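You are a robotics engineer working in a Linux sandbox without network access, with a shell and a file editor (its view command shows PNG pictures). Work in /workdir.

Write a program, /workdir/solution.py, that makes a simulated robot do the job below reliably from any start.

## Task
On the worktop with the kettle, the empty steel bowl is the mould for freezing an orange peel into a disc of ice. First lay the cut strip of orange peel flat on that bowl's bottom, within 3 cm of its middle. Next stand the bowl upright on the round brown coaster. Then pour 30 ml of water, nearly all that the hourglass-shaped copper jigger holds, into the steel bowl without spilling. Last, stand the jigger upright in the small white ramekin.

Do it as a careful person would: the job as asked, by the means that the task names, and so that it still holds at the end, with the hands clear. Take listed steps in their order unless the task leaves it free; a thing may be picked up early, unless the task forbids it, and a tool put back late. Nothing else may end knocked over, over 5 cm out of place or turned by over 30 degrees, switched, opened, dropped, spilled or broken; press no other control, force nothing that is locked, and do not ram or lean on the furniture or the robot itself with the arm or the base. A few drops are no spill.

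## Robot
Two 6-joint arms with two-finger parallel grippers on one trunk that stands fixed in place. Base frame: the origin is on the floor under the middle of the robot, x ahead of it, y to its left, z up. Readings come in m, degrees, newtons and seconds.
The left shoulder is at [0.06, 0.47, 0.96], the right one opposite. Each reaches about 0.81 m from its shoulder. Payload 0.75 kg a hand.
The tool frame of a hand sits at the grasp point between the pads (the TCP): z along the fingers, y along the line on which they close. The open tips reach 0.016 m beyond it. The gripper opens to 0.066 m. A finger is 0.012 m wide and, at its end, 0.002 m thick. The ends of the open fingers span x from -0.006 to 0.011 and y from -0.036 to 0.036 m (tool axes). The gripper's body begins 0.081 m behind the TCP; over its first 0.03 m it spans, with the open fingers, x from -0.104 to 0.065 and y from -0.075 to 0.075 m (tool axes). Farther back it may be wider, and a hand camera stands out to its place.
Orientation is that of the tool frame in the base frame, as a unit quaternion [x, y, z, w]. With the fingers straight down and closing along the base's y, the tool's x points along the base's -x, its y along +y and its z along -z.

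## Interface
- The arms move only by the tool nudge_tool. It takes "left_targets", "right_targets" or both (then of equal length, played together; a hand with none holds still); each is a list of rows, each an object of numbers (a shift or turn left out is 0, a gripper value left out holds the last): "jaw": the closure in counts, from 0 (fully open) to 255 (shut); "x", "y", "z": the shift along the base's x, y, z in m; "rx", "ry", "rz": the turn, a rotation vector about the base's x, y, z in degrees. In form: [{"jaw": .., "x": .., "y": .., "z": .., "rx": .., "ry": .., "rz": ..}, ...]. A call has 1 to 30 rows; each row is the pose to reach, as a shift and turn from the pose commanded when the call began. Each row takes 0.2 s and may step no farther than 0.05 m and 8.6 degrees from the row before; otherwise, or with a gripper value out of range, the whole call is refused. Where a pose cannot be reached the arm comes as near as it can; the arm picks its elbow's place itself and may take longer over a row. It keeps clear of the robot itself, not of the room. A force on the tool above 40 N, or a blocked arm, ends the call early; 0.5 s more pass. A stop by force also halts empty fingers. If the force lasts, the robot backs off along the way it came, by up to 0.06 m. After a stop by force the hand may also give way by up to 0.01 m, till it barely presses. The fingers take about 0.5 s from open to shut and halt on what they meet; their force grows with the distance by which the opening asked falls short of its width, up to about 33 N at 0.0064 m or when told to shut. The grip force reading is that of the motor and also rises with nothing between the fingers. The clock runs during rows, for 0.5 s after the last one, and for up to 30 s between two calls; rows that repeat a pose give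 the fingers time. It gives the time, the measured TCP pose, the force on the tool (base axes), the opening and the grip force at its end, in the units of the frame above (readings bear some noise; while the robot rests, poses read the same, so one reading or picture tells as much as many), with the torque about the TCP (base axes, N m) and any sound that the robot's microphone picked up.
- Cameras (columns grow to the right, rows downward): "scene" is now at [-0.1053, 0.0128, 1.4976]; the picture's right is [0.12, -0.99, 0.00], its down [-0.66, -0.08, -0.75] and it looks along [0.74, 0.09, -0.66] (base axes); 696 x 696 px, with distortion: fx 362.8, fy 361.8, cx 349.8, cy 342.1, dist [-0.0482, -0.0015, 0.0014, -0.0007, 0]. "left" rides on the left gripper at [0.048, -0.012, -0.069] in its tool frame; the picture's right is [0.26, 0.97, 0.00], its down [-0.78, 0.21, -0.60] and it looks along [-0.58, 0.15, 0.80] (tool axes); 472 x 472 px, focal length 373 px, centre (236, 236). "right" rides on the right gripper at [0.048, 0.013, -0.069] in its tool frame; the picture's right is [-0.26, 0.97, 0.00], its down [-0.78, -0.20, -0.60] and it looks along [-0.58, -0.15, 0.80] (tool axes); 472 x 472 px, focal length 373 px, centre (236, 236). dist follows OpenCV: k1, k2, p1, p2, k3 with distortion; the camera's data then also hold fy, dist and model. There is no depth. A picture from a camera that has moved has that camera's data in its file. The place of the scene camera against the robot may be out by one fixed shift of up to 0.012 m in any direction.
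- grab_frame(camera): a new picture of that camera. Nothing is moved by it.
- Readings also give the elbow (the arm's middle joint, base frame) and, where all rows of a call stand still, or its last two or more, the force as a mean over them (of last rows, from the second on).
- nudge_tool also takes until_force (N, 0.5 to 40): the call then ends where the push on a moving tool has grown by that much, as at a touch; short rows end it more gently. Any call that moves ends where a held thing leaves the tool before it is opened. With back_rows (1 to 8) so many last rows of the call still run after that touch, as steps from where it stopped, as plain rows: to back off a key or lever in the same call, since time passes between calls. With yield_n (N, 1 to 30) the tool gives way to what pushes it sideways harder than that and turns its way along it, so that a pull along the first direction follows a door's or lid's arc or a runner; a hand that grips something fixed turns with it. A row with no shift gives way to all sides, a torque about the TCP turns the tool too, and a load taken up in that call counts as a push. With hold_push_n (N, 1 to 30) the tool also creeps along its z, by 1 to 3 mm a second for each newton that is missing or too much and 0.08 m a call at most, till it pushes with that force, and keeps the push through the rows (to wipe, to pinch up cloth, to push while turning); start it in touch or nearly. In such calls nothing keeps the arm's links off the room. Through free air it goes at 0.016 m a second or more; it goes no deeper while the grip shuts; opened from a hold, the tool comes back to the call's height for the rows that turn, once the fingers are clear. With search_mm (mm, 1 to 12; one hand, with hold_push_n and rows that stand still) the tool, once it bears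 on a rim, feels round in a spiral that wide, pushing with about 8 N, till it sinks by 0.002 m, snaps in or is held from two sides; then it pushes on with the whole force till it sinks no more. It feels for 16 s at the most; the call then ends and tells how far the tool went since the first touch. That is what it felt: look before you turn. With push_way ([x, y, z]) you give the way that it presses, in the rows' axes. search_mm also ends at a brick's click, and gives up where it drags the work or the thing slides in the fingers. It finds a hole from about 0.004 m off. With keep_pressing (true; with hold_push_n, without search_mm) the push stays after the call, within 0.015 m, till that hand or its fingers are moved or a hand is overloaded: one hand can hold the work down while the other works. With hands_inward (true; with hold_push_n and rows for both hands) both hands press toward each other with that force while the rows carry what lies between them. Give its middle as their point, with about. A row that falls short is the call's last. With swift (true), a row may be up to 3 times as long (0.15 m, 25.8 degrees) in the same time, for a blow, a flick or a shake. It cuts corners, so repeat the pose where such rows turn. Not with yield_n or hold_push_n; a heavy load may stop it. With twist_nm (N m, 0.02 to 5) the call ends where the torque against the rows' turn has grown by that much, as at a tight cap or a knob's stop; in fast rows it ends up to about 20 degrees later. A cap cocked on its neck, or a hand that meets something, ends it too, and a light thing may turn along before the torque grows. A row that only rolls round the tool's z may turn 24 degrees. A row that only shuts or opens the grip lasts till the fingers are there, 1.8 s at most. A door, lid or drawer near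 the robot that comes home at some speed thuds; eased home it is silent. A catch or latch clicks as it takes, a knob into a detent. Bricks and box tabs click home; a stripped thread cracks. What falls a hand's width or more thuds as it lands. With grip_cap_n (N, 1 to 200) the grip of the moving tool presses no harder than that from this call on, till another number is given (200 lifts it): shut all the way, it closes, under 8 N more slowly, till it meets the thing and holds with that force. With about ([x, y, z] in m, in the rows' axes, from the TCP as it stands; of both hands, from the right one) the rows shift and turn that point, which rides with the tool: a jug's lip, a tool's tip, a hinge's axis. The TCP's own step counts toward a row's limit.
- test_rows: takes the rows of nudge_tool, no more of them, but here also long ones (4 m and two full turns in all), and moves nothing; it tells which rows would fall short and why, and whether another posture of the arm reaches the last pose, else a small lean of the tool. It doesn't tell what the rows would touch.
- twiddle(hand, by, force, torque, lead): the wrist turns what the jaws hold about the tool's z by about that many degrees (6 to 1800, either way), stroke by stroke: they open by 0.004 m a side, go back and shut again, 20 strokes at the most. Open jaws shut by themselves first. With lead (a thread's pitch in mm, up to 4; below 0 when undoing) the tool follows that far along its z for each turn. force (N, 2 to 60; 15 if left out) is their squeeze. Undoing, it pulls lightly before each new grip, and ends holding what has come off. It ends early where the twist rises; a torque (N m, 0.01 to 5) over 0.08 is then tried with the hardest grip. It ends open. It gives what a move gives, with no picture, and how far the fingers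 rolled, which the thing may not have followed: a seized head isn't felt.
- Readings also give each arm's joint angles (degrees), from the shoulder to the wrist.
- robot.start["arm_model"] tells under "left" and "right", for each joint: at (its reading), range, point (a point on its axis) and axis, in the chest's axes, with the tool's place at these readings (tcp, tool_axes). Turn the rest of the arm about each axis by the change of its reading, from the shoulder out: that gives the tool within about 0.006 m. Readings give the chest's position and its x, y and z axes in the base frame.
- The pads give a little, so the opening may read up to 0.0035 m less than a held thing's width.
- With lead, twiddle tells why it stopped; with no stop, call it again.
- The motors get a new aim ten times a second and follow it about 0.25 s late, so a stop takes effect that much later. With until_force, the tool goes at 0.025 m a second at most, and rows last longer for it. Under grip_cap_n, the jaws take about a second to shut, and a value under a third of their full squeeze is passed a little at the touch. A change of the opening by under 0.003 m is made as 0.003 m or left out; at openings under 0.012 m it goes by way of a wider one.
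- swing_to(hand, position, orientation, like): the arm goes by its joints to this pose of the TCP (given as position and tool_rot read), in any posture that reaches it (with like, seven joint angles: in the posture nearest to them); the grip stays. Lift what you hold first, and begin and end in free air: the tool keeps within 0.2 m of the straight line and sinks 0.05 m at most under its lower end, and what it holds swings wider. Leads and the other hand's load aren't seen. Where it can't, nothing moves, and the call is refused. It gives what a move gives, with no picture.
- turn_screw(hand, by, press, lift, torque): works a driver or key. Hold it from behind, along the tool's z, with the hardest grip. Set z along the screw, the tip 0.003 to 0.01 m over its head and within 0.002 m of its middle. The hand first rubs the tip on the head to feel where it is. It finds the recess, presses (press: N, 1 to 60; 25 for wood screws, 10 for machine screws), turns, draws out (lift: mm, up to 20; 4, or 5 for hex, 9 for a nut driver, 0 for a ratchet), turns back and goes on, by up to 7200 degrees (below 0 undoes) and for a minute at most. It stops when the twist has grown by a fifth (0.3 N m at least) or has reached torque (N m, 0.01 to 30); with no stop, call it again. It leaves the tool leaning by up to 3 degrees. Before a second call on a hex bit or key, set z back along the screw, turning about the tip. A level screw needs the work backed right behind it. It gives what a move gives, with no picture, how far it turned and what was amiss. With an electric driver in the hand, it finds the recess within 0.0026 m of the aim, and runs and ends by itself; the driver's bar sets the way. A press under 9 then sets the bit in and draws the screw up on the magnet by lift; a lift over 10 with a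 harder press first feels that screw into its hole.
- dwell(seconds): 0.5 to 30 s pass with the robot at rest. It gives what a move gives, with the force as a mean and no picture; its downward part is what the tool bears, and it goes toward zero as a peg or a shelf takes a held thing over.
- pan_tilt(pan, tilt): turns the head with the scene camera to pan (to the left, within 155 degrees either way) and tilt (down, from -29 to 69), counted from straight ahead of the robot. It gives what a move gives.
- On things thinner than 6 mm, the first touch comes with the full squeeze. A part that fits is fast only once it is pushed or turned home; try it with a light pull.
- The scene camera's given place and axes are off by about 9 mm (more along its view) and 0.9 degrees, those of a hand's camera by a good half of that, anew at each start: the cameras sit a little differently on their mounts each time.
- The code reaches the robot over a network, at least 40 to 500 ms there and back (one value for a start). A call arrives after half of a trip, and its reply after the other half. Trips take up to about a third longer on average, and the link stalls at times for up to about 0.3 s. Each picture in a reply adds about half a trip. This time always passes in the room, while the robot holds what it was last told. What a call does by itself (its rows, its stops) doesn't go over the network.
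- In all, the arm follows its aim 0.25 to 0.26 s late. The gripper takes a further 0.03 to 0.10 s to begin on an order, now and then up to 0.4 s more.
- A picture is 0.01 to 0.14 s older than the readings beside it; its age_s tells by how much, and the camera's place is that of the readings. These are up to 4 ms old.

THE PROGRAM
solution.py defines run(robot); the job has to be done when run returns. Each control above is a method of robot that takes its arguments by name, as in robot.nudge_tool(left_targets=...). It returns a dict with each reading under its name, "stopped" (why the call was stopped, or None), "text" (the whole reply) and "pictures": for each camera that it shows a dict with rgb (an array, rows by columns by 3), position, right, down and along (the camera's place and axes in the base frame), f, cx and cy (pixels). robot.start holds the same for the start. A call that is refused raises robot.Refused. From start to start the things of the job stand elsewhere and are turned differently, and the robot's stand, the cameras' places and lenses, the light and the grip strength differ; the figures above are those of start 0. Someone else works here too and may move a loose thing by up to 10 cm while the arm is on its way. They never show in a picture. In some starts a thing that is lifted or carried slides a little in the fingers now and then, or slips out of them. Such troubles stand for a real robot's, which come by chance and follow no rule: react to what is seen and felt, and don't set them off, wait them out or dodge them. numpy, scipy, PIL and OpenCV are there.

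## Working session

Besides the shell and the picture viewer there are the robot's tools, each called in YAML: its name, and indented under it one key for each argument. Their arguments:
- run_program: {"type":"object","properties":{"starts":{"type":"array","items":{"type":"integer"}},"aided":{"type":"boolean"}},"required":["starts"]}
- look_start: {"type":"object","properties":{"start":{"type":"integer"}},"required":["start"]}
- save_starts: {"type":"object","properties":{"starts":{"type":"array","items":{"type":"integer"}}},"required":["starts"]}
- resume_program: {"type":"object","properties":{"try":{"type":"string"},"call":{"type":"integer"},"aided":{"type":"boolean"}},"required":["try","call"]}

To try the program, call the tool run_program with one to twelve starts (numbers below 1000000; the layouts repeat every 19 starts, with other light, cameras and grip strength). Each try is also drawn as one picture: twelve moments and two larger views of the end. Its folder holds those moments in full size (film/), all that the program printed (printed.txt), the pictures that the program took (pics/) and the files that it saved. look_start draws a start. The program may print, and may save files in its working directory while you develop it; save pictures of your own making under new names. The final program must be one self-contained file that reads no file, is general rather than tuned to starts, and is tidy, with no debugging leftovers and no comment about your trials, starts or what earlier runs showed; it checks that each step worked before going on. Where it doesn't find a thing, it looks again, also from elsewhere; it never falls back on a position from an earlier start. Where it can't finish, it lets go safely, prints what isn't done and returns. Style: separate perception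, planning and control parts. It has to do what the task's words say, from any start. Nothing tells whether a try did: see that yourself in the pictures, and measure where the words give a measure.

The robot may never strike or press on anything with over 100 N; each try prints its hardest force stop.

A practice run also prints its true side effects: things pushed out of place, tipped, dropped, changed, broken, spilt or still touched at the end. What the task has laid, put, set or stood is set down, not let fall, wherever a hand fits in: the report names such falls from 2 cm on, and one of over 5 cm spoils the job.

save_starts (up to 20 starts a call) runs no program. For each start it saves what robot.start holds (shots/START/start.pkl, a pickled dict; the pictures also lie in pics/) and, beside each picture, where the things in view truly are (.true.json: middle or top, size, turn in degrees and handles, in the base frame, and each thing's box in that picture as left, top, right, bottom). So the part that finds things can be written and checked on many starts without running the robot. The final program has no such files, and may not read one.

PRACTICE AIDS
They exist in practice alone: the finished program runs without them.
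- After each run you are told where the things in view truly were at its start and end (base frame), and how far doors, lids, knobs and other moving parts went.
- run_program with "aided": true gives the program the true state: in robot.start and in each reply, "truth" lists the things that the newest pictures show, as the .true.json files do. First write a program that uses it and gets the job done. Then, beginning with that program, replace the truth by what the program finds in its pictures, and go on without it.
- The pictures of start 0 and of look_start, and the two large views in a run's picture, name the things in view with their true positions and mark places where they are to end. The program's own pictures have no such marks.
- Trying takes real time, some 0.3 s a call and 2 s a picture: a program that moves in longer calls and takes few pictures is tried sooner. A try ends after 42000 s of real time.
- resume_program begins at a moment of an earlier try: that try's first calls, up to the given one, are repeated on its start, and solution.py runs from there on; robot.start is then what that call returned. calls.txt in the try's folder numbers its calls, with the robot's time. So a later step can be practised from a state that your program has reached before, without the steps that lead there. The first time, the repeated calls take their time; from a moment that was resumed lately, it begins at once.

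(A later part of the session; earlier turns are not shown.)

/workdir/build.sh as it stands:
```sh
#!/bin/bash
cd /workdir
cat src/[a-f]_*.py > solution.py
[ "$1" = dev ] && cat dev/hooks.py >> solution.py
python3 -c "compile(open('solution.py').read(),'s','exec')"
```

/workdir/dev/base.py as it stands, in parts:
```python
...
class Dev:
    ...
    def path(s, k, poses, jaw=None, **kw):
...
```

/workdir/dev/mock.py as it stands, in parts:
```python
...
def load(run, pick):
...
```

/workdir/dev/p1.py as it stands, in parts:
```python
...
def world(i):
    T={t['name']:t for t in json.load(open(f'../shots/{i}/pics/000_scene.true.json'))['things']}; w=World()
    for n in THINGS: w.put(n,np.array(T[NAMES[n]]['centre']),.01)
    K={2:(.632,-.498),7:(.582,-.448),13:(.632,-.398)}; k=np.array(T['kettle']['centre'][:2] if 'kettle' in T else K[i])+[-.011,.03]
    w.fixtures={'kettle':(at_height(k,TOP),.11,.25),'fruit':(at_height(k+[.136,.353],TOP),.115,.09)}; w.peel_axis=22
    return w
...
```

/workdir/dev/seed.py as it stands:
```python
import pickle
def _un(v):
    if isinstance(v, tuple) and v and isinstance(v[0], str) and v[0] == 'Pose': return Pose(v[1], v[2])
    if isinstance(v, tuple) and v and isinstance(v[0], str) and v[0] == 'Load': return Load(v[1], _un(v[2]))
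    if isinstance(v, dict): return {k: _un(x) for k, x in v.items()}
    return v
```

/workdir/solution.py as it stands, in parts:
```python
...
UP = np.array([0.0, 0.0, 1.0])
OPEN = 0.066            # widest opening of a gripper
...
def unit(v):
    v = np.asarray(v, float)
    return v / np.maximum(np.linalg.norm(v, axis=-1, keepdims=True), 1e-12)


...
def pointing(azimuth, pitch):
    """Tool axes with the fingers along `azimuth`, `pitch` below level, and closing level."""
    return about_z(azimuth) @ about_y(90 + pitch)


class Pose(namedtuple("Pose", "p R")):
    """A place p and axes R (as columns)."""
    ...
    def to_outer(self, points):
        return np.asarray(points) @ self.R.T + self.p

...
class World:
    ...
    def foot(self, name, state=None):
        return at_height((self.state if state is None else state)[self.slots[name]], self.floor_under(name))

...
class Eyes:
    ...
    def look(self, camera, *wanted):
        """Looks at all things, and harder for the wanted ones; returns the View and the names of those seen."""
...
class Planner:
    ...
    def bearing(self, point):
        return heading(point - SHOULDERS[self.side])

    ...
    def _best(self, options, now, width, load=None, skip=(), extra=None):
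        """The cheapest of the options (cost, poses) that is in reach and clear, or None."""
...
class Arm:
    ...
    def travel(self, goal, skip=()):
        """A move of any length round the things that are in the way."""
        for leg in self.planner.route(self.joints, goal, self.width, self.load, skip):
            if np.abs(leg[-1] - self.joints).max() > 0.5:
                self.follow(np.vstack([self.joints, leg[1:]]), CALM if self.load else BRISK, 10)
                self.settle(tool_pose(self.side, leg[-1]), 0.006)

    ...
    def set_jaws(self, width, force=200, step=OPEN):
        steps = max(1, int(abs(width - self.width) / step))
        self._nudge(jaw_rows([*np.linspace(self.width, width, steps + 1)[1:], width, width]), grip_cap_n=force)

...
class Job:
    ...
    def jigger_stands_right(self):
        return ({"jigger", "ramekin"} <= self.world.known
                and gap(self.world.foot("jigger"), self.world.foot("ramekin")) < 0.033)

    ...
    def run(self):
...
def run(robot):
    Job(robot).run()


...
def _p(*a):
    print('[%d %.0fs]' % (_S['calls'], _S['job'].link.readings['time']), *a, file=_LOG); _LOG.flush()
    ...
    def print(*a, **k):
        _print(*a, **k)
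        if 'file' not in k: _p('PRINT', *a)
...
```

```bash
cd /workdir/dev && cat x9.py x10.py; cat mock.py; for f in v9 v10 v11 v12 v13; do echo "## $f"; head -12 $f.py | cut -c1-200; done
```

```text
A, B = ('A', 0.015, 0, 0.014), ('B', 0.045, 150, 0.009)
VAR = {362.8: A, 331.1: B, 344.6: B, 349.0: A, 334.2: A, 365.1: B, 357.0: A, 384.9: B, 391.9: A, 351.1: B, 381.8: A, 372.1: B}
_run0 = run
_pw, _sj = Job.pour_water, Job.stand_jigger
_shots = []
def _snap(job, cam):
    r = job.link.call('grab_frame', camera=cam); T = {t['name']: t for t in r.get('truth', [])}
    p = r['pictures'][cam]; P = Picture(p); P.camera = tool_pose(cam, job.eyes.true_joints(cam)) @ job.eyes.mounts[cam]
    b = job.world.foot('bowl'); px = P.project(np.array([b]))[0]; d = P.camera.to_inner(b)[2]
    _shots.append((job.link.readings['time'] - _S['t0'], p['rgb'], px, d)); _p('snap', T.get('orange peel'), T.get('steel cube bowl'))
    pickle.dump(_shots, open('shots.pkl', 'wb'))
_tt = Job.tilt_through
def _tt2(job, arm, stations, pace, stride):
    t = job.link.readings['time']; r = _tt(job, arm, stations, pace, stride)
    _p('tilt_through', pace, 'took %.1f' % (job.link.readings['time'] - t), 'tilt %.1f' % arm.load_tilt)
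    if pace == POUR_PACE:
        _S['t0'] = job.link.readings['time']; b = job.world.foot('bowl')
        lips = [s.to_outer(Shape.circle(JIGGER.height, JIGGER.radius, 36)) for s in stations]
        _p('LIPS', ' '.join(_mm(l[l[:, 2].argmin()] - b) for l in lips), 'heading %.0f' % heading(stations[-1].R[:, 2]), 'peel', _mm(job.world.foot('peel') - b), job.world.peel_axis)
        _snap(job, arm.side)
    return r
Job.tilt_through = _tt2
def _pw2(job):
    _pw(job); _snap(job, job.jigger_arm.side)
def _sj2(job):
    _sj(job); arm = job.jigger_arm; _p('END of job')
    job.look_from(arm, job.world.foot('bowl'), 0.2, 85); _snap(job, arm.side)
Job.pour_water, Job.stand_jigger = _pw2, _sj2
def run(robot):
    global LIP_RADIUS, LIP_ASIDE, POUR_PACE
    f = robot.start['pictures']['scene']['f']; name, LIP_RADIUS, LIP_ASIDE, POUR_PACE = VAR[min(VAR, key=lambda k: abs(k - f))]
    _print('variant', name); _run0(robot)

CAL = {344.6, 384.9}
_run0 = run
_pw, _sj = Job.pour_water, Job.stand_jigger
_shots = []
_wrap(Arm, 'sweep', lambda s, r, poses, *a, **k: _p('   sweep', s.side, poses[-1].p.round(3), 'err', _mm(s.pose.p - poses[-1].p), s.link.readings[s.side + '_ft_force']))
_wrap(Arm, 'dash', lambda s, r, goal, *a, **k: _p('   dash', s.side, goal.p.round(3), 'err', _mm(s.pose.p - goal.p)))
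_tt = Job.tilt_through
def _tt2(job, arm, stations, pace, stride):
    t = job.link.readings['time']; r = _tt(job, arm, stations, pace, stride)
    _p('tilt_through', pace, 'took %.1f' % (job.link.readings['time'] - t), 'tilt %.1f' % arm.load_tilt)
    if pace == POUR_PACE:
        _S['t0'] = job.link.readings['time']; b = job.world.foot('bowl')
        lips = [s.to_outer(Shape.circle(JIGGER.height, JIGGER.radius, 36)) for s in stations]
        _p('LIPS', ' '.join(_mm(l[l[:, 2].argmin()] - b) for l in lips), 'heading %.0f' % heading(stations[-1].R[:, 2]), 'peel', _mm(job.world.foot('peel') - b), job.world.peel_axis)
    return r
Job.tilt_through = _tt2
def _sj2(job):
    _sj(job); _print('ending took %.1f' % (job.link.readings['time'] - _S['t0']))
Job.stand_jigger = _sj2
def run(robot):
    f = robot.start['pictures']['scene']['f']
    if any(abs(f - c) < 0.06 for c in CAL):
        _print('calibration: pours on the coaster')
        Job.lay_peel = Job.stand_bowl = lambda job: None
        Job.bowl_stands_right = lambda job, *a: True
        Job.peel_lies_right = lambda job, *a: True
        Job.shift_of_ = Job.shift_of
        Job.shift_of = lambda job, name, *c: np.zeros(3) if name == 'bowl' else job.shift_of_(name, *c)
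        pour = Planner.pour
        def pour2(self, load, now, tilt):
            w = self.world; keep = w.state.copy(); w.state[w.slots['bowl']] = w.state[w.slots['coaster']]
            try: return pour(self, load, now, tilt)
            finally: w.state = keep
        Planner.pour = pour2
    _run0(robot)
"""Smoke test of solution.py from a logged moment with a kinematic stand-in for the robot."""
import sys, os, pickle, glob, copy, numpy as np
from scipy.spatial.transform import Rotation as Ro
def load(run, pick):
    os.makedirs('/tmp/mock', exist_ok=True); os.chdir('/tmp/mock')
    G = {'__name__': 'sol'}; exec(open('/workdir/solution.py').read(), G); exec(open('/workdir/dev/seed.py').read(), G)
    L = [G['_un'](l) for l in pickle.load(open(glob.glob(f'/workdir/runs/{run}*/looks.pkl')[0], 'rb'))['looks']]
    l = pick(L); pics = {x['camera']: x['pic'] for x in L if x['call'] <= l['call']}
    class Robot:
        class Refused(Exception): pass
        def __init__(s): s.start = dict(l['readings'], pictures=pics, stopped=None, text=''); s.r = dict(s.start); s.log = []
        def nudge_tool(s, **k):
            r = s.r = dict(s.r)
            for side in ('left', 'right'):
                if side + '_targets' in k:
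                    rows = k[side + '_targets']; assert 1 <= len(rows) <= 30; w = rows[-1]; r['time'] += 0.6 + 0.2 * len(rows)
                    r[side + '_position'] = list(np.add(r[side + '_position'], [w.get(a, 0) for a in 'xyz']))
                    r[side + '_tool_rot'] = list((Ro.from_rotvec([w.get('r' + a, 0) for a in 'xyz'], degrees=True) * Ro.from_quat(r[side + '_tool_rot'])).as_quat())
                    if 'jaw' in w: r[side + '_width'] = 0.066 * (1 - w['jaw'] / 255)
            return r
        def dwell(s, seconds): s.r = dict(s.r, time=s.r['time'] + seconds); return s.r
        def pan_tilt(s, **k): return s.r
        def grab_frame(s, camera):
            p = dict(pics[camera])
            if camera != 'scene':
                c = G['Pose'](np.array(s.r[camera + '_position']), Ro.from_quat(s.r[camera + '_tool_rot']).as_matrix()) @ l['mounts'][camera]
                p.update(position=c.p, right=c.R[:, 0], down=c.R[:, 1], along=c.R[:, 2], rgb=p['rgb'] * 0 + 100)
            return dict(pictures={camera: p}, stopped=None, text='')
    init = G['Job'].__init__
    def seeded(job, robot):
        init(job, robot); job.world.__dict__.update(copy.deepcopy(l['world'])); job.eyes.mounts = dict(l['mounts']); job.eyes.finger_checks = dict(l['checks']); job.water = 37.0
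        job.jigger_arm = next((a for a in job.arms.values() if a.load and a.load.name == 'jigger'), None)
    G['Job'].__init__ = seeded
    return G, Robot
## v9
import sys, pickle, glob, cv2, numpy as np
rows=[]
for run in sys.argv[1:]:
    S=pickle.load(open('/workdir/runs/034_start%s/shots.pkl'%run,'rb')); ims=[]
    for t,im in S[-8:]:
        im=np.ascontiguousarray(im[40:220,160:360,::-1]); im=cv2.resize(im,None,fx=2.4,fy=2.4,interpolation=cv2.INTER_CUBIC)
        im = np.clip(im * (150 / np.percentile(im, 80)), 0, 255).astype(np.uint8)
        cv2.putText(im,'%s t%.1f %s'%(run,t,open('/workdir/runs/034_start%s/printed.txt'%run).readline()[8:-1]),(3,14),0,0.5,(255,0,0),1); ims.append(im)
    rows+= [np.hstack(ims[:4]),np.hstack(ims[4:])]
cv2.imwrite('/workdir/pics/v.png', np.vstack(rows))
## v10
import sys; sys.path.insert(0,'/workdir/dev')
from rl import *
from rl import _un
tiles=[]
for f in sum([sorted(glob.glob('/workdir/runs/%s'%r)) for r in sys.argv[1:]],[]):
    L=[_un(l) for l in pickle.load(open(f+'/looks.pkl','rb'))['looks']]
    post=[l for l in L if l['wanted']==('ramekin',) and l['camera']=='scene']
    if not post: continue
    l=post[0]
    e=eyes_of(l); P=Picture(l['pic']); b=e.world.foot('bowl'); c=P.project(b+UP*0.035); z=380/(0.18*P.pixels_per_metre(b))
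    im=cv2.warpAffine(np.ascontiguousarray(l['pic']['rgb'][...,::-1]),np.array([[z,0,190-z*c[0]],[0,z,150-z*c[1]]]),(380,300),flags=cv2.INTER_LANCZOS4)
    im=np.clip(im*(200/np.percentile(im,85)),0,255).astype(np.uint8)
## v11
import sys, pickle, glob, cv2, numpy as np
tiles=[]; idx=int(sys.argv[1]); cols=int(sys.argv[2])
fs=sum([glob.glob('/workdir/runs/%s'%r) for r in sys.argv[3:]],[])
fs=[(open(f+'/printed.txt').readline()[8:-1].replace("'",'').replace(' ',''),f) for f in fs if glob.glob(f+'/shots.pkl')]
for v,f in sorted(fs):
    S=pickle.load(open(f+'/shots.pkl','rb')); t,im=S[idx]
    im=np.ascontiguousarray(im[20:260,100:380,::-1]); im=cv2.resize(im,None,fx=1.7,fy=1.7,interpolation=cv2.INTER_CUBIC)
    im = np.clip(im * (175 / np.percentile(im, 80)), 0, 255).astype(np.uint8)
    cv2.putText(im,'%s %s'%(f.split('start')[1],v),(3,16),0,0.55,(255,0,0),2); tiles.append(im)
while len(tiles)%cols: tiles.append(tiles[0]*0)
for k in range(0,len(tiles),12):
    T=tiles[k:k+12]; cv2.imwrite('/workdir/pics/v%s.png'%('' if k==0 else k//12), np.vstack([np.hstack(T[i:i+cols]) for i in range(0,len(T),cols)]))
## v12
import sys, pickle, glob, cv2, numpy as np
fs=sum([sorted(glob.glob('/workdir/runs/%s'%r)) for r in sys.argv[1:]],[])
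def yel(im):
    f=im.astype(np.float32); return cv2.GaussianBlur((f[...,0]-f[...,2])/(f.sum(2)+30),(0,0),1.0)
for f in fs:
    if not glob.glob(f+'/shots.pkl'): continue
    S=pickle.load(open(f+'/shots.pkl','rb')); v=open(f+'/printed.txt').readline()[8:-1].replace("'",'').replace(' ','')
    a=yel(S[1][1]); m=(a>0.25).astype(np.uint8); m[:60]=0; m[200:]=0; m[:,:190]=0; m[:,330:]=0
    n,l,st,c=cv2.connectedComponentsWithStats(m)
    if n<2: continue
    k=1+st[1:,4].argmax(); mask=cv2.dilate((l==k).astype(np.uint8),np.ones((7,7),np.uint8)); out=[]
    for t,im in [S[0]]+S[2:]:
## v13
import sys, glob, re, cv2, numpy as np
from mont import mont
files = []
for spec in sys.argv[2:]:
    s, call = spec.split(':'); d = '/workdir/runs/%s_start%s/' % (sys.argv[1], s)
    L = sorted(glob.glob(d + 'pics/*_left.png')); n = [int(f.split('/')[-1].split('_')[0]) for f in L]
    k = np.searchsorted(n, int(call))
    files += (L[k - 3:k + 2] + L)[:5]
mont(files, '/workdir/pics/v.png', 10, 190)
```

```bash
cd /workdir/dev && cat > x16.py <<'E'

_run_job = Job.run
def _run_job2(job):
    _run_job(job)
    if not job.poured or not job.jigger_stands_right(): return
    arm = job.jigger_arm; mount = job.eyes.mounts[arm.side]; _p('AFTER')
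    arm.set_jaws(OPEN)
    for want in (122, 112):
        point = job.world.foot('jigger') + UP * 0.1; options = []
        for pitch, swing, far in itertools.product((122, 112, 102), range(-160, 161, 20), (0.17, 0.15)):
            R = pointing(arm.planner.bearing(point) + swing, pitch)
            pose = Pose(point - R @ mount.to_outer(unit([0, -0.05, 1]) * far), R)
            options.append((abs(pitch - want) + 10 * (0.17 - far), [pose]))
        plan = arm.planner._best(options, arm.joints, OPEN)
        if not plan: continue
        try: arm.travel(plan.poses[0])
        except Trouble as t: _p('no view', t); continue
        job.eyes.look(arm.side, 'jigger')
Job.run = _run_job2
E
cd .. && ./build.sh dev && cat dev/x12.py dev/x16.py >> solution.py && cat > dev/m16.py <<'E'
import sys; sys.path.insert(0, '/workdir/dev')
from mock import *
for s in (608,609,610,611,613,614,615,616,617,622,624):
    G, Robot = load('047_start%d'%s, lambda L: L[-1])
    G['DEAD_BAND'] = np.zeros(6); r = Robot(); job = G['_S']['job'] = G['Job'](r)
    job.eyes.look = lambda *a: (None, set(G['THINGS']))
    G['_run_job']=lambda j:None; job.poured=True
    job.jigger_arm=min(job.arms.values(),key=lambda a:a.pose.p[2])
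    job.run()
    print(s,[l[:110] for l in open('dev.txt').read().split('\n') if 'travel' in l or 'view' in l])
E
python3 dev/m16.py
```

```text
608 ['[11 351s]    travel right [ 0.552 -0.093  1.082] err (0 0 0) q [  41.   40.   30.  -12.   80. -158.]', '[11 351s]    travel right [ 0.552 -0.093  1.082] err (0 0 0) q [  41.   40.   30.  -12.   80. -158.]']
609 []
610 ['[6 331s]    travel right [ 0.537 -0.263  1.103] err (-0 0 -0) q [  28.   12.   71.  -13.   67. -155.]', '[7 332s]    travel right [ 0.552 -0.262  1.102] err (-0 0 -0) q [  26.   23.   52.   -8.   84. -159.]']
611 ['[6 244s]    travel right [ 0.524 -0.153  1.103] err (-0 -0 -0) q [  42.   28.   47.  -23.   82. -134.]', '[7 246s]    travel right [ 0.537 -0.147  1.083] err (-0 -0 -0) q [  37.   35.   35.   -8.   89. -160.]']
613 ['[6 317s]    travel right [ 0.545 -0.13   1.103] err (0 0 0) q [ 31.  32.  41.  13.  78. 155.]', '[6 317s]    travel right [ 0.545 -0.13   1.103] err (0 0 0) q [ 31.  32.  41.  13.  78. 155.]']
614 []
615 ['[5 264s]    travel right [ 0.501 -0.17   1.102] err (-0 -0 -0) q [ 29.  16.  67.  15.  69. 152.]', '[6 265s]    travel right [ 0.504 -0.159  1.082] err (-0 -0 -0) q [ 32.  24.  54.   9.  81. 156.]']
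616 ['[6 306s]    travel right [ 0.55  -0.206  1.083] err (0 -0 0) q [  39.   36.   38.  -30.   93. -115.]', '[6 306s]    travel right [ 0.55  -0.206  1.083] err (0 -0 0) q [  39.   36.   38.  -30.   93. -115.]']
617 ['[7 279s]    travel right [ 0.484 -0.121  1.103] err (0 0 0) q [  48.   24.   53.  -23.   80. -133.]', '[8 280s]    travel right [ 0.495 -0.118  1.082] err (0 0 0) q [  44.   34.   38.  -15.   92. -139.]']
622 []
624 ['[5 289s]    travel right [ 0.475 -0.058  1.103] err (0 -0 -0) q [  49.   29.   46.  -12.   76. -157.]', '[5 289s]    travel right [ 0.475 -0.058  1.103] err (0 -0 -0) q [  49.   29.   46.  -12.   76. -157.]']
```

run_program:
  starts: [618,619,620,621,623,625,626,627,629,630,631,634]

```text
start 618: the program ran to its end; ended at 254 s after 201 calls; force stops 0; side effects: none; picture: runs/048_start618/film.png
truly, at the start (base frame, m): orange peel middle [0.43, 0.18, 0.914]; steel cube bowl middle [0.577, 0.377, 0.938], turned 76.0 degrees; coaster middle [0.486, 0.097, 0.913], turned 136.0 degrees; tall copper jigger middle [0.451, -0.114, 0.971], turned -150.0 degrees; ramekin middle [0.627, -0.104, 0.933], turned -108.0 degrees; kettle switch middle [0.599, -0.403, 0.948], turned to 0.0 degrees (shut 0.0, open 14.0); kettle lid middle [0.673, -0.321, 1.125], turned to -0.0 degrees (shut 0.0, open 82.0); kettle middle [0.682, -0.348, 1.024], turned -70.0 degrees
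truly, at the end (base frame, m): orange peel middle [0.486, 0.102, 0.924]; steel cube bowl middle [0.485, 0.096, 0.944], turned 49.0 degrees; tall copper jigger middle [0.629, -0.102, 0.979], turned -150.0 degrees; ramekin middle [0.627, -0.104, 0.933], turned -108.0 degrees; kettle lid middle [0.673, -0.321, 1.125], turned to -0.0 degrees (shut 0.0, open 82.0); kettle base middle [0.671, -0.318, 0.921], turned -70.0 degrees; kettle middle [0.682, -0.348, 1.024], turned -70.0 degrees; orange middle [0.761, 0.053, 0.953]; orange middle [0.806, -0.011, 0.953]; white fruit bowl middle [0.807, 0.035, 0.934], turned -90.0 degrees; orange middle [0.854, 0.051, 0.953]; top sink run drawer middle [0.574, 0.205, 0.787], slid to 0.0 (shut 0.0, open 0.475); kettle base cord middle [0.876, -0.398, 0.946]
truly, parts that move: kettle switch turns from 0 (shut) to 14 (open) degrees: 0 at the start, 0 to 0 on the way, 0 at the end; kettle lid turns from 0 (shut) to 82 (open) degrees: -0 at the start, -0 to -0 on the way, -0 at the end; top sink run drawer slides from 0 (shut) to 475 (open) mm: 0 at the start, 0 to 0 on the way, 0 at the end; second sink run drawer slides from 0 (shut) to 475 (open) mm: 0 at the start, 0 to 0 on the way, 0 at the end; third sink run drawer slides from 0 (shut) to 475 (open) mm: 0 at the start, 0 to 0 on the way, 0 at the end
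water 36.873170900274985
ending took 11.4
Done.
calls 201 time 253.4 water 36.873170900274985

start 619: the program ran to its end; ended at 306 s after 223 calls; force stops 0; side effects: none; picture: runs/048_start619/film.png
truly, at the start (base frame, m): orange peel middle [0.38, 0.13, 0.914]; steel cube bowl middle [0.562, 0.32, 0.938], turned -31.0 degrees; coaster middle [0.544, 0.067, 0.913], turned 58.0 degrees; tall copper jigger middle [0.478, -0.069, 0.971], turned -121.0 degrees; ramekin middle [0.524, -0.187, 0.933], turned -6.0 degrees; kettle switch middle [0.549, -0.453, 0.948], turned to 0.0 degrees (shut 0.0, open 14.0); kettle lid middle [0.623, -0.371, 1.125], turned to -0.0 degrees (shut 0.0, open 82.0); kettle middle [0.632, -0.398, 1.024], turned -70.0 degrees; kettle base middle [0.621, -0.368, 0.921], turned -70.0 degrees; top sink run drawer middle [0.524, 0.155, 0.787], slid to 0.0 (shut 0.0, open 0.475)
truly, at the end (base frame, m): orange peel middle [0.57, 0.071, 0.924]; steel cube bowl middle [0.583, 0.067, 0.944], turned -57.0 degrees; coaster middle [0.544, 0.067, 0.913], turned 58.0 degrees; tall copper jigger middle [0.525, -0.189, 0.979], turned -95.0 degrees; ramekin middle [0.524, -0.187, 0.933], turned -6.0 degrees; kettle lid middle [0.623, -0.371, 1.125], turned to -0.0 degrees (shut 0.0, open 82.0); kettle middle [0.632, -0.398, 1.024], turned -70.0 degrees; kettle base middle [0.621, -0.368, 0.921], turned -70.0 degrees; kettle switch middle [0.549, -0.453, 0.948], turned to 0.0 degrees (shut 0.0, open 14.0); orange middle [0.757, -0.062, 0.953]; orange middle [0.711, 0.003, 0.953]; white fruit bowl middle [0.757, -0.015, 0.934], turned -90.0 degrees; orange middle [0.805, 0.001, 0.953]; kettle base cord middle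 [0.826, -0.448, 0.946]; tall glass middle [0.778, -0.17, 1.475], turned -90.0 degrees
truly, parts that move: kettle switch turns from 0 (shut) to 14 (open) degrees: 0 at the start, 0 to 0 on the way, 0 at the end; kettle lid turns from 0 (shut) to 82 (open) degrees: -0 at the start, -0 to -0 on the way, -0 at the end; top sink run drawer slides from 0 (shut) to 475 (open) mm: 0 at the start, 0 to 0 on the way, 0 at the end; second sink run drawer slides from 0 (shut) to 475 (open) mm: 0 at the start, 0 to 0 on the way, 0 at the end; third sink run drawer slides from 0 (shut) to 475 (open) mm: 0 at the start, 0 to 0 on the way, 0 at the end
water 37.67745079845211
ending took 10.3
Done.
calls 223 time 305.2 water 37.67745079845211

start 620: the program ran to its end; ended at 580 s after 450 calls; force stops 0; side effects: none; picture: runs/048_start620/film.png
truly, at the start (base frame, m): orange peel middle [0.38, 0.13, 0.914]; steel cube bowl middle [0.509, 0.331, 0.938], turned 123.0 degrees; coaster middle [0.45, 0.088, 0.913], turned 53.0 degrees; tall copper jigger middle [0.367, -0.17, 0.971], turned -31.0 degrees; ramekin middle [0.573, -0.107, 0.933], turned 0.0 degrees; kettle switch middle [0.549, -0.453, 0.948], turned to 0.0 degrees (shut 0.0, open 14.0); kettle lid middle [0.623, -0.371, 1.125], turned to -0.0 degrees (shut 0.0, open 82.0); kettle middle [0.632, -0.398, 1.024], turned -70.0 degrees; kettle base middle [0.621, -0.368, 0.921], turned -70.0 degrees
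truly, at the end (base frame, m): orange peel middle [0.454, 0.09, 0.924]; steel cube bowl middle [0.451, 0.086, 0.944], turned 93.0 degrees; tall copper jigger middle [0.567, -0.108, 0.979], turned -39.0 degrees; ramekin middle [0.573, -0.107, 0.933], turned 0.0 degrees; orange middle [0.711, 0.003, 0.953]; orange middle [0.756, -0.061, 0.953]; kettle lid middle [0.623, -0.371, 1.125], turned to -0.0 degrees (shut 0.0, open 82.0); white fruit bowl middle [0.757, -0.015, 0.934], turned -90.0 degrees; orange middle [0.804, 0.001, 0.953]; kettle middle [0.632, -0.398, 1.024], turned -70.0 degrees; kettle base middle [0.621, -0.368, 0.921], turned -70.0 degrees; kettle switch middle [0.549, -0.453, 0.948], turned to 0.0 degrees (shut 0.0, open 14.0); top sink run drawer middle [0.524, 0.155, 0.787], slid to 0.0 (shut 0.0, open 0.475); tumbler middle [0.784, -0.035, 1.446], turned 30.0 degrees; tall glass middle [0.778, -0.17, 1.475], turned -90.0 degrees; kettle base cord middle [0.826, -0.448, 0.946]
truly, parts that move: kettle switch turns from 0 (shut) to 14 (open) degrees: 0 at the start, 0 to 0 on the way, 0 at the end; kettle lid turns from 0 (shut) to 82 (open) degrees: -0 at the start, -0 to -0 on the way, -0 at the end; top sink run drawer slides from 0 (shut) to 475 (open) mm: 0 at the start, 0 to 0 on the way, 0 at the end; second sink run drawer slides from 0 (shut) to 475 (open) mm: 0 at the start, 0 to 0 on the way, 0 at the end; third sink run drawer slides from 0 (shut) to 475 (open) mm: 0 at the start, 0 to 0 on the way, 0 at the end
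Trouble: the peel has slipped from the fingers
Trouble: the peel has slipped from the fingers
Trouble: the peel has slipped from the fingers
Trouble: the peel has slipped from the fingers
Trouble: the peel has not turned over
water 37.67583383920082
ending took 10.7
Done.
calls 450 time 579.7 water 37.67583383920082

start 621: the program ran to its end; ended at 280 s after 220 calls; force stops 0; side effects: none; picture: runs/048_start621/film.png
truly, at the start (base frame, m): orange peel middle [0.38, 0.13, 0.914]; steel cube bowl middle [0.484, 0.301, 0.938], turned 171.0 degrees; coaster middle [0.428, 0.005, 0.913], turned 142.0 degrees; tall copper jigger middle [0.544, -0.177, 0.971], turned -88.0 degrees; ramekin middle [0.58, -0.083, 0.933], turned -93.0 degrees
truly, at the end (base frame, m): orange peel middle [0.43, 0.006, 0.924]; steel cube bowl middle [0.428, 0.005, 0.944], turned 142.0 degrees; tall copper jigger middle [0.58, -0.077, 0.979], turned -41.0 degrees; ramekin middle [0.58, -0.083, 0.933], turned -93.0 degrees; orange middle [0.711, 0.003, 0.953]; orange middle [0.756, -0.061, 0.953]; kettle lid middle [0.623, -0.371, 1.125], turned to -0.0 degrees (shut 0.0, open 82.0); kettle base middle [0.621, -0.368, 0.921], turned -70.0 degrees; kettle middle [0.632, -0.398, 1.024], turned -70.0 degrees; white fruit bowl middle [0.757, -0.015, 0.934], turned -90.0 degrees; kettle switch middle [0.549, -0.453, 0.948], turned to 0.0 degrees (shut 0.0, open 14.0); orange middle [0.804, 0.001, 0.953]; top sink run drawer middle [0.524, 0.155, 0.787], slid to 0.0 (shut 0.0, open 0.475); kettle base cord middle [0.826, -0.448, 0.946]
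truly, parts that move: kettle lid turns from 0 (shut) to 82 (open) degrees: -0 at the start, -0 to -0 on the way, -0 at the end; kettle switch turns from 0 (shut) to 14 (open) degrees: 0 at the start, 0 to 0 on the way, 0 at the end; top sink run drawer slides from 0 (shut) to 475 (open) mm: 0 at the start, 0 to 0 on the way, 0 at the end; second sink run drawer slides from 0 (shut) to 475 (open) mm: 0 at the start, 0 to 0 on the way, 0 at the end; third sink run drawer slides from 0 (shut) to 475 (open) mm: 0 at the start, 0 to 0 on the way, 0 at the end
water 37.103939801179074
ending took 10.8
Done.
calls 220 time 280.3 water 37.103939801179074

start 623: the program ran to its end; ended at 826 s after 641 calls; force stops 0; side effects: none; picture: runs/048_start623/film.png
truly, at the start (base frame, m): orange peel middle [0.43, 0.13, 0.914]; steel cube bowl middle [0.546, 0.331, 0.938], turned -73.0 degrees; coaster middle [0.523, 0.038, 0.913], turned 90.0 degrees; tall copper jigger middle [0.409, -0.111, 0.971], turned 159.0 degrees; ramekin middle [0.623, -0.135, 0.933], turned 158.0 degrees
truly, at the end (base frame, m): orange peel middle [0.521, 0.043, 0.924]; steel cube bowl middle [0.513, 0.037, 0.944], turned -100.0 degrees; tall copper jigger middle [0.627, -0.13, 0.979], turned 144.0 degrees; ramekin middle [0.623, -0.135, 0.933], turned 158.0 degrees; orange middle [0.761, 0.003, 0.953]; kettle lid middle [0.672, -0.371, 1.125], turned to -0.0 degrees (shut 0.0, open 82.0); kettle base middle [0.671, -0.368, 0.921], turned -70.0 degrees; orange middle [0.806, -0.062, 0.953]; kettle middle [0.682, -0.398, 1.024], turned -70.0 degrees; white fruit bowl middle [0.807, -0.015, 0.934], turned -90.0 degrees; kettle switch middle [0.599,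 -0.453, 0.948], turned to 0.0 degrees (shut 0.0, open 14.0); orange middle [0.854, 0.001, 0.953]; top sink run drawer middle [0.574, 0.155, 0.787], slid to 0.0 (shut 0.0, open 0.475)
truly, parts that move: kettle lid turns from 0 (shut) to 82 (open) degrees: -0 at the start, -0 to -0 on the way, -0 at the end; kettle switch turns from 0 (shut) to 14 (open) degrees: 0 at the start, 0 to 0 on the way, 0 at the end; top sink run drawer slides from 0 (shut) to 475 (open) mm: 0 at the start, 0 to 0 on the way, 0 at the end; second sink run drawer slides from 0 (shut) to 475 (open) mm: 0 at the start, 0 to 0 on the way, 0 at the end
Trouble: the peel has not turned over
Trouble: the peel has not turned over
Trouble: the peel has slipped from the fingers
Trouble: the peel has slipped from the fingers
Trouble: the peel has slipped from the fingers
Trouble: the peel has slipped from the fingers
Trouble: the peel has slipped from the fingers
Trouble: the peel has slipped from the fingers
Trouble: the peel has slipped from the fingers
Trouble: the peel has slipped from the fingers
water 36.75959632370969
ending took 10.6
Done.
calls 641 time 826.0 water 36.75959632370969

start 625: the program ran to its end; ended at 325 s after 217 calls; force stops 0; side effects: none; picture: runs/048_start625/film.png
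truly, at the start (base frame, m): orange peel middle [0.33, 0.08, 0.914]; steel cube bowl middle [0.388, 0.319, 0.938], turned 64.0 degrees; coaster middle [0.461, -0.012, 0.913], turned -15.0 degrees; tall copper jigger middle [0.39, -0.146, 0.971], turned 111.0 degrees; ramekin middle [0.525, -0.217, 0.933], turned -10.0 degrees; top sink run drawer middle [0.474, 0.105, 0.787], slid to 0.0 (shut 0.0, open 0.475)
truly, at the end (base frame, m): orange peel middle [0.465, -0.009, 0.924]; steel cube bowl middle [0.464, -0.011, 0.944], turned 35.0 degrees; tall copper jigger middle [0.526, -0.214, 0.979], turned 96.0 degrees; ramekin middle [0.525, -0.217, 0.933], turned -10.0 degrees; kettle lid middle [0.572, -0.421, 1.125], turned to -0.0 degrees (shut 0.0, open 82.0); kettle middle [0.582, -0.448, 1.024], turned -70.0 degrees; orange middle [0.706, -0.112, 0.953]; kettle base middle [0.571, -0.418, 0.921], turned -70.0 degrees; orange middle [0.661, -0.047, 0.953]; white fruit bowl middle [0.707, -0.065, 0.934], turned -90.0 degrees; kettle switch middle [0.499, -0.503, 0.948], turned to 0.0 degrees (shut 0.0, open 14.0); orange middle [0.754, -0.049, 0.953]; kettle base cord middle [0.775, -0.498, 0.946]; tall glass middle [0.728, -0.22, 1.475], turned -90.0 degrees; tall glass middle [0.723, -0.315, 1.475], turned -60.0 degrees; tumbler middle [0.734, -0.085, 1.446], turned 30.0 degrees
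truly, parts that move: top sink run drawer slides from 0 (shut) to 475 (open) mm: 0 at the start, 0 to 0 on the way, 0 at the end; kettle lid turns from 0 (shut) to 82 (open) degrees: -0 at the start, -0 to -0 on the way, -0 at the end; kettle switch turns from 0 (shut) to 14 (open) degrees: 0 at the start, 0 to 0 on the way, 0 at the end; second sink run drawer slides from 0 (shut) to 475 (open) mm: 0 at the start, 0 to 0 on the way, 0 at the end
water 37.907011228504324
ending took 11.5
Done.
calls 217 time 324.6 water 37.907011228504324

start 626: the program ran to its end; ended at 264 s after 206 calls; force stops 0; side effects: none; picture: runs/048_start626/film.png
truly, at the start (base frame, m): orange peel middle [0.38, 0.13, 0.914]; steel cube bowl middle [0.4, 0.333, 0.938], turned 30.0 degrees; coaster middle [0.463, 0.067, 0.913], turned -161.0 degrees; tall copper jigger middle [0.368, -0.111, 0.971], turned -44.0 degrees; ramekin middle [0.57, -0.161, 0.933], turned -89.0 degrees; kettle switch middle [0.549, -0.453, 0.948], turned to 0.0 degrees (shut 0.0, open 14.0); kettle lid middle [0.623, -0.371, 1.125], turned to -0.0 degrees (shut 0.0, open 82.0); kettle middle [0.632, -0.398, 1.024], turned -70.0 degrees; kettle base middle [0.621, -0.368, 0.921], turned -70.0 degrees
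truly, at the end (base frame, m): orange peel middle [0.46, 0.068, 0.924]; steel cube bowl middle [0.459, 0.067, 0.944], turned 8.0 degrees; tall copper jigger middle [0.568, -0.159, 0.979], turned -62.0 degrees; ramekin middle [0.57, -0.161, 0.933], turned -89.0 degrees; kettle lid middle [0.623, -0.371, 1.125], turned to -0.0 degrees (shut 0.0, open 82.0); kettle middle [0.632, -0.398, 1.024], turned -70.0 degrees; orange middle [0.756, -0.061, 0.953]; orange middle [0.711, 0.003, 0.953]; kettle base middle [0.621, -0.368, 0.921], turned -70.0 degrees; white fruit bowl middle [0.757, -0.015, 0.934], turned -90.0 degrees; kettle switch middle [0.549, -0.453, 0.948], turned to 0.0 degrees (shut 0.0, open 14.0); orange middle [0.804, 0.001, 0.953]; kettle base cord middle [0.826, -0.448, 0.946]; tall glass middle [0.778, -0.17, 1.475], turned -90.0 degrees; tumbler middle [0.784, -0.035, 1.446], turned 30.0 degrees; tall glass middle [0.773, -0.265, 1.475], turned -60.0 degrees
truly, parts that move: kettle switch turns from 0 (shut) to 14 (open) degrees: 0 at the start, 0 to 0 on the way, 0 at the end; kettle lid turns from 0 (shut) to 82 (open) degrees: -0 at the start, -0 to -0 on the way, -0 at the end; top sink run drawer slides from 0 (shut) to 475 (open) mm: 0 at the start, 0 to 0 on the way, 0 at the end; second sink run drawer slides from 0 (shut) to 475 (open) mm: 0 at the start, 0 to 0 on the way, 0 at the end; third sink run drawer slides from 0 (shut) to 475 (open) mm: 0 at the start, 0 to 0 on the way, 0 at the end
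water 36.30729797357962
ending took 10.4
Done.
calls 206 time 263.9 water 36.30729797357962

start 627: the program ran to its end; ended at 893 s after 740 calls; force stops 0; side effects: peel on the floor; picture: runs/048_start627/film.png
truly, at the start (base frame, m): orange peel middle [0.43, 0.08, 0.914]; steel cube bowl middle [0.507, 0.322, 0.938], turned 59.0 degrees; coaster middle [0.525, 0.093, 0.913], turned 162.0 degrees; tall copper jigger middle [0.505, -0.277, 0.971], turned -52.0 degrees; ramekin middle [0.552, -0.078, 0.933], turned -1.0 degrees; kettle switch middle [0.599, -0.503, 0.948], turned to 0.0 degrees (shut 0.0, open 14.0); kettle lid middle [0.673, -0.421, 1.125], turned to -0.0 degrees (shut 0.0, open 82.0); kettle middle [0.682, -0.448, 1.024], turned -70.0 degrees; kettle base middle [0.671, -0.418, 0.921], turned -70.0 degrees
truly, at the end (base frame, m): steel cube bowl middle [0.507, 0.322, 0.938], turned 59.0 degrees; coaster middle [0.525, 0.093, 0.913], turned 162.0 degrees; tall copper jigger middle [0.505, -0.277, 0.971], turned -52.0 degrees; ramekin middle [0.552, -0.078, 0.933], turned -1.0 degrees; kettle switch middle [0.599, -0.503, 0.948], turned to 0.0 degrees (shut 0.0, open 14.0); kettle lid middle [0.673, -0.421, 1.125], turned to -0.0 degrees (shut 0.0, open 82.0); kettle middle [0.682, -0.448, 1.024], turned -70.0 degrees
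truly, parts that move: kettle switch turns from 0 (shut) to 14 (open) degrees: 0 at the start, 0 to 0 on the way, 0 at the end; kettle lid turns from 0 (shut) to 82 (open) degrees: -0 at the start, -0 to -0 on the way, -0 at the end; top sink run drawer slides from 0 (shut) to 475 (open) mm: 0 at the start, 0 to 0 on the way, 0 at the end; second sink run drawer slides from 0 (shut) to 475 (open) mm: 0 at the start, 0 to 0 on the way, 0 at the end
Trouble: the peel is not to be seen
Trouble: the peel is not to be seen
Trouble: the peel is not to be seen
Trouble: the peel is not to be seen
Trouble: the peel is not to be seen
Trouble: the peel is not to be seen
Trouble: the peel is not to be seen
Trouble: the peel is not to be seen
Trouble: the peel is not to be seen
Trouble: the peel is not to be seen
Trouble: the peel is not to be seen
Trouble: the peel is not to be seen
Trouble: the peel is not to be seen
Trouble: the peel is not to be seen
Trouble: the peel is not to be seen
Trouble: the peel is not to be seen
Not done: lay the peel in the bowl, stand the bowl on the coaster, pour the water, stand the jigger in the ramekin (the peel is not to be seen).
calls 740 time 892.5 water None

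start 629: the program ran to its end; ended at 321 s after 215 calls; force stops 0; side effects: none; picture: runs/048_start629/film.png
truly, at the start (base frame, m): orange peel middle [0.38, 0.03, 0.914]; steel cube bowl middle [0.652, 0.183, 0.938], turned -80.0 degrees; coaster middle [0.46, -0.02, 0.913], turned -14.0 degrees; tall copper jigger middle [0.445, -0.137, 0.971], turned 174.0 degrees; ramekin middle [0.534, -0.245, 0.933], turned -154.0 degrees
truly, at the end (base frame, m): orange peel middle [0.428, -0.023, 0.924]; steel cube bowl middle [0.446, -0.019, 0.944], turned -129.0 degrees; tall copper jigger middle [0.53, -0.246, 0.979], turned 150.0 degrees; ramekin middle [0.534, -0.245, 0.933], turned -154.0 degrees; kettle lid middle [0.622, -0.471, 1.125], turned to -0.0 degrees (shut 0.0, open 82.0); orange middle [0.711, -0.097, 0.953]; kettle middle [0.632, -0.498, 1.024], turned -70.0 degrees; orange middle [0.756, -0.162, 0.953]; kettle base middle [0.621, -0.468, 0.921], turned -70.0 degrees; white fruit bowl middle [0.757, -0.115, 0.934], turned -90.0 degrees; kettle switch middle [0.549, -0.553, 0.948], turned to 0.0 degrees (shut 0.0, open 14.0); orange middle [0.804, -0.099, 0.953]; tumbler middle [0.784, -0.135, 1.446], turned 30.0 degrees; tall glass middle [0.778, -0.27, 1.475], turned -90.0 degrees; kettle base cord middle [0.825, -0.548, 0.946]; tall glass middle [0.773, -0.365, 1.475], turned -60.0 degrees
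truly, parts that move: kettle lid turns from 0 (shut) to 82 (open) degrees: -0 at the start, -0 to -0 on the way, -0 at the end; kettle switch turns from 0 (shut) to 14 (open) degrees: 0 at the start, 0 to 0 on the way, 0 at the end; top sink run drawer slides from 0 (shut) to 475 (open) mm: 0 at the start, 0 to 0 on the way, 0 at the end; second sink run drawer slides from 0 (shut) to 475 (open) mm: 0 at the start, 0 to 0 on the way, 0 at the end; tap lever turns from 0 (shut) to 40 (open) degrees: 0 at the start, 0 to 0 on the way, 0 at the end
water 38.49104308237726
ending took 11.1
Done.
calls 215 time 320.8 water 38.49104308237726

start 630: the program ran to its end; ended at 247 s after 210 calls; force stops 0; side effects: none; picture: runs/048_start630/film.png
truly, at the start (base frame, m): orange peel middle [0.33, 0.13, 0.914]; steel cube bowl middle [0.559, 0.32, 0.938], turned 36.0 degrees; coaster middle [0.507, 0.085, 0.913], turned -64.0 degrees; tall copper jigger middle [0.383, 0.009, 0.971], turned -66.0 degrees; ramekin middle [0.518, -0.147, 0.933], turned 149.0 degrees; kettle switch middle [0.499, -0.453, 0.948], turned to 0.0 degrees (shut 0.0, open 14.0); kettle lid middle [0.573, -0.371, 1.125], turned to -0.0 degrees (shut 0.0, open 82.0); kettle middle [0.582, -0.398, 1.024], turned -70.0 degrees; kettle base middle [0.571, -0.368, 0.921], turned -70.0 degrees; top sink run drawer middle [0.474, 0.155, 0.787], slid to 0.0 (shut 0.0, open 0.475)
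truly, at the end (base frame, m): orange peel middle [0.509, 0.087, 0.924]; steel cube bowl middle [0.506, 0.084, 0.944], turned 15.0 degrees; tall copper jigger middle [0.52, -0.15, 0.979], turned -89.0 degrees; ramekin middle [0.518, -0.147, 0.933], turned 149.0 degrees; kettle lid middle [0.573, -0.371, 1.125], turned to -0.0 degrees (shut 0.0, open 82.0); orange middle [0.706, -0.061, 0.953]; orange middle [0.661, 0.003, 0.953]; kettle middle [0.582, -0.398, 1.024], turned -70.0 degrees; kettle base middle [0.571, -0.368, 0.921], turned -70.0 degrees; white fruit bowl middle [0.707, -0.015, 0.934], turned -90.0 degrees; orange middle [0.754, 0.001, 0.953]; kettle switch middle [0.499, -0.453, 0.948], turned to 0.0 degrees (shut 0.0, open 14.0); kettle base cord middle [0.776, -0.448, 0.946]; tumbler middle [0.734, -0.035, 1.446], turned 30.0 degrees; tall glass middle [0.728, -0.17, 1.475], turned -90.0 degrees; top sink run drawer middle [0.474, 0.155, 0.787], slid to 0.0 (shut 0.0, open 0.475)
truly, parts that move: kettle switch turns from 0 (shut) to 14 (open) degrees: 0 at the start, 0 to 0 on the way, 0 at the end; kettle lid turns from 0 (shut) to 82 (open) degrees: -0 at the start, -0 to -0 on the way, -0 at the end; top sink run drawer slides from 0 (shut) to 475 (open) mm: 0 at the start, 0 to 0 on the way, 0 at the end; second sink run drawer slides from 0 (shut) to 475 (open) mm: 0 at the start, 0 to 0 on the way, 0 at the end; tap lever turns from 0 (shut) to 40 (open) degrees: 0 at the start, 0 to 0 on the way, 0 at the end
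water 36.987548999781566
ending took 9.7
Done.
calls 210 time 246.6 water 36.987548999781566

start 631: the program ran to its end; ended at 307 s after 228 calls; force stops 0; side effects: none; picture: runs/048_start631/film.png
truly, at the start (base frame, m): orange peel middle [0.33, 0.13, 0.914]; steel cube bowl middle [0.472, 0.373, 0.938], turned -148.0 degrees; coaster middle [0.47, 0.01, 0.913], turned 111.0 degrees; tall copper jigger middle [0.339, 0.005, 0.971], turned -27.0 degrees; ramekin middle [0.514, -0.121, 0.933], turned 93.0 degrees; kettle switch middle [0.499, -0.453, 0.948], turned to 0.0 degrees (shut 0.0, open 14.0); kettle lid middle [0.573, -0.371, 1.125], turned to -0.0 degrees (shut 0.0, open 82.0); kettle middle [0.582, -0.398, 1.024], turned -70.0 degrees; kettle base middle [0.571, -0.368, 0.921], turned -70.0 degrees; top sink run drawer middle [0.474, 0.155, 0.787], slid to 0.0 (shut 0.0, open 0.475)
truly, at the end (base frame, m): orange peel middle [0.481, 0.013, 0.924]; steel cube bowl middle [0.473, 0.014, 0.944], turned 159.0 degrees; tall copper jigger middle [0.509, -0.119, 0.979], turned -29.0 degrees; ramekin middle [0.514, -0.121, 0.933], turned 93.0 degrees; orange middle [0.661, 0.003, 0.953]; orange middle [0.706, -0.061, 0.953]; white fruit bowl middle [0.707, -0.015, 0.934], turned -90.0 degrees; kettle lid middle [0.573, -0.371, 1.125], turned to -0.0 degrees (shut 0.0, open 82.0); orange middle [0.754, 0.001, 0.953]; kettle middle [0.582, -0.398, 1.024], turned -70.0 degrees; kettle base middle [0.571, -0.368, 0.921], turned -70.0 degrees; kettle switch middle [0.499, -0.453, 0.948], turned to 0.0 degrees (shut 0.0, open 14.0); top sink run drawer middle [0.474, 0.155, 0.787], slid to 0.0 (shut 0.0, open 0.475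); tumbler middle [0.734, -0.035, 1.446], turned 30.0 degrees; tall glass middle [0.728, -0.17, 1.475], turned -90.0 degrees; kettle base cord middle [0.776, -0.448, 0.946]
truly, parts that move: kettle switch turns from 0 (shut) to 14 (open) degrees: 0 at the start, 0 to 0 on the way, 0 at the end; kettle lid turns from 0 (shut) to 82 (open) degrees: -0 at the start, -0 to -0 on the way, -0 at the end; top sink run drawer slides from 0 (shut) to 475 (open) mm: 0 at the start, 0 to 0 on the way, 0 at the end; second sink run drawer slides from 0 (shut) to 475 (open) mm: 0 at the start, 0 to 0 on the way, 0 at the end; tap lever turns from 0 (shut) to 40 (open) degrees: 0 at the start, 0 to 0 on the way, 0 at the end
Trouble: the left arm was stopped: stopped in row 6 (left hand): the held thing left the tool; the commanded pose is now the measured one
water 37.103939801179074
ending took 10.7
Done.
calls 228 time 307.0 water 37.103939801179074

start 634: the program ran to its end; ended at 398 s after 271 calls; force stops 0; side effects: none; picture: runs/048_start634/film.png
truly, at the start (base frame, m): orange peel middle [0.33, 0.08, 0.914]; steel cube bowl middle [0.356, 0.212, 0.938], turned -155.0 degrees; coaster middle [0.464, -0.004, 0.913], turned 12.0 degrees; tall copper jigger middle [0.295, -0.258, 0.971], turned 82.0 degrees; ramekin middle [0.492, -0.164, 0.933], turned -91.0 degrees; kettle lid middle [0.573, -0.421, 1.125], turned to -0.0 degrees (shut 0.0, open 82.0); kettle switch middle [0.499, -0.503, 0.948], turned to 0.0 degrees (shut 0.0, open 14.0); kettle middle [0.582, -0.448, 1.024], turned -70.0 degrees; kettle base middle [0.571, -0.418, 0.921], turned -70.0 degrees; top sink run drawer middle [0.474, 0.105, 0.787], slid to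 0.0 (shut 0.0, open 0.475)
truly, at the end (base frame, m): orange peel middle [0.473, -0.006, 0.924]; steel cube bowl middle [0.47, -0.005, 0.944], turned -167.0 degrees; tall copper jigger middle [0.495, -0.167, 0.979], turned 67.0 degrees; ramekin middle [0.492, -0.164, 0.933], turned -91.0 degrees; orange middle [0.661, -0.047, 0.953]; orange middle [0.706, -0.111, 0.953]; kettle lid middle [0.573, -0.421, 1.125], turned to -0.0 degrees (shut 0.0, open 82.0); white fruit bowl middle [0.707, -0.065, 0.934], turned -90.0 degrees; kettle middle [0.582, -0.448, 1.024], turned -70.0 degrees; orange middle [0.754, -0.049, 0.953]; kettle base middle [0.571, -0.418, 0.921], turned -70.0 degrees; kettle switch middle [0.499, -0.503, 0.948], turned to 0.0 degrees (shut 0.0, open 14.0); top sink run drawer middle [0.474, 0.105, 0.787], slid to 0.0 (shut 0.0, open 0.475); tumbler middle [0.734, -0.085, 1.446], turned 30.0 degrees; kettle base cord middle [0.776, -0.498, 0.946]; tall glass middle [0.728, -0.22, 1.475], turned -90.0 degrees
truly, parts that move: kettle lid turns from 0 (shut) to 82 (open) degrees: -0 at the start, -0 to -0 on the way, -0 at the end; kettle switch turns from 0 (shut) to 14 (open) degrees: 0 at the start, 0 to 0 on the way, 0 at the end; top sink run drawer slides from 0 (shut) to 475 (open) mm: 0 at the start, 0 to 0 on the way, 0 at the end; second sink run drawer slides from 0 (shut) to 475 (open) mm: 0 at the start, 0 to 0 on the way, 0 at the end; tap lever turns from 0 (shut) to 40 (open) degrees: 0 at the start, 0 to 0 on the way, 0 at the end; tap spout turns from 0 (shut) to 60 (open) degrees: 0 at the start, 0 to 0 on the way, 0 at the end
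Trouble: the peel has not turned over
water 37.90741617641491
ending took 13.1
Done.
calls 271 time 396.9 water 37.90741617641491
```

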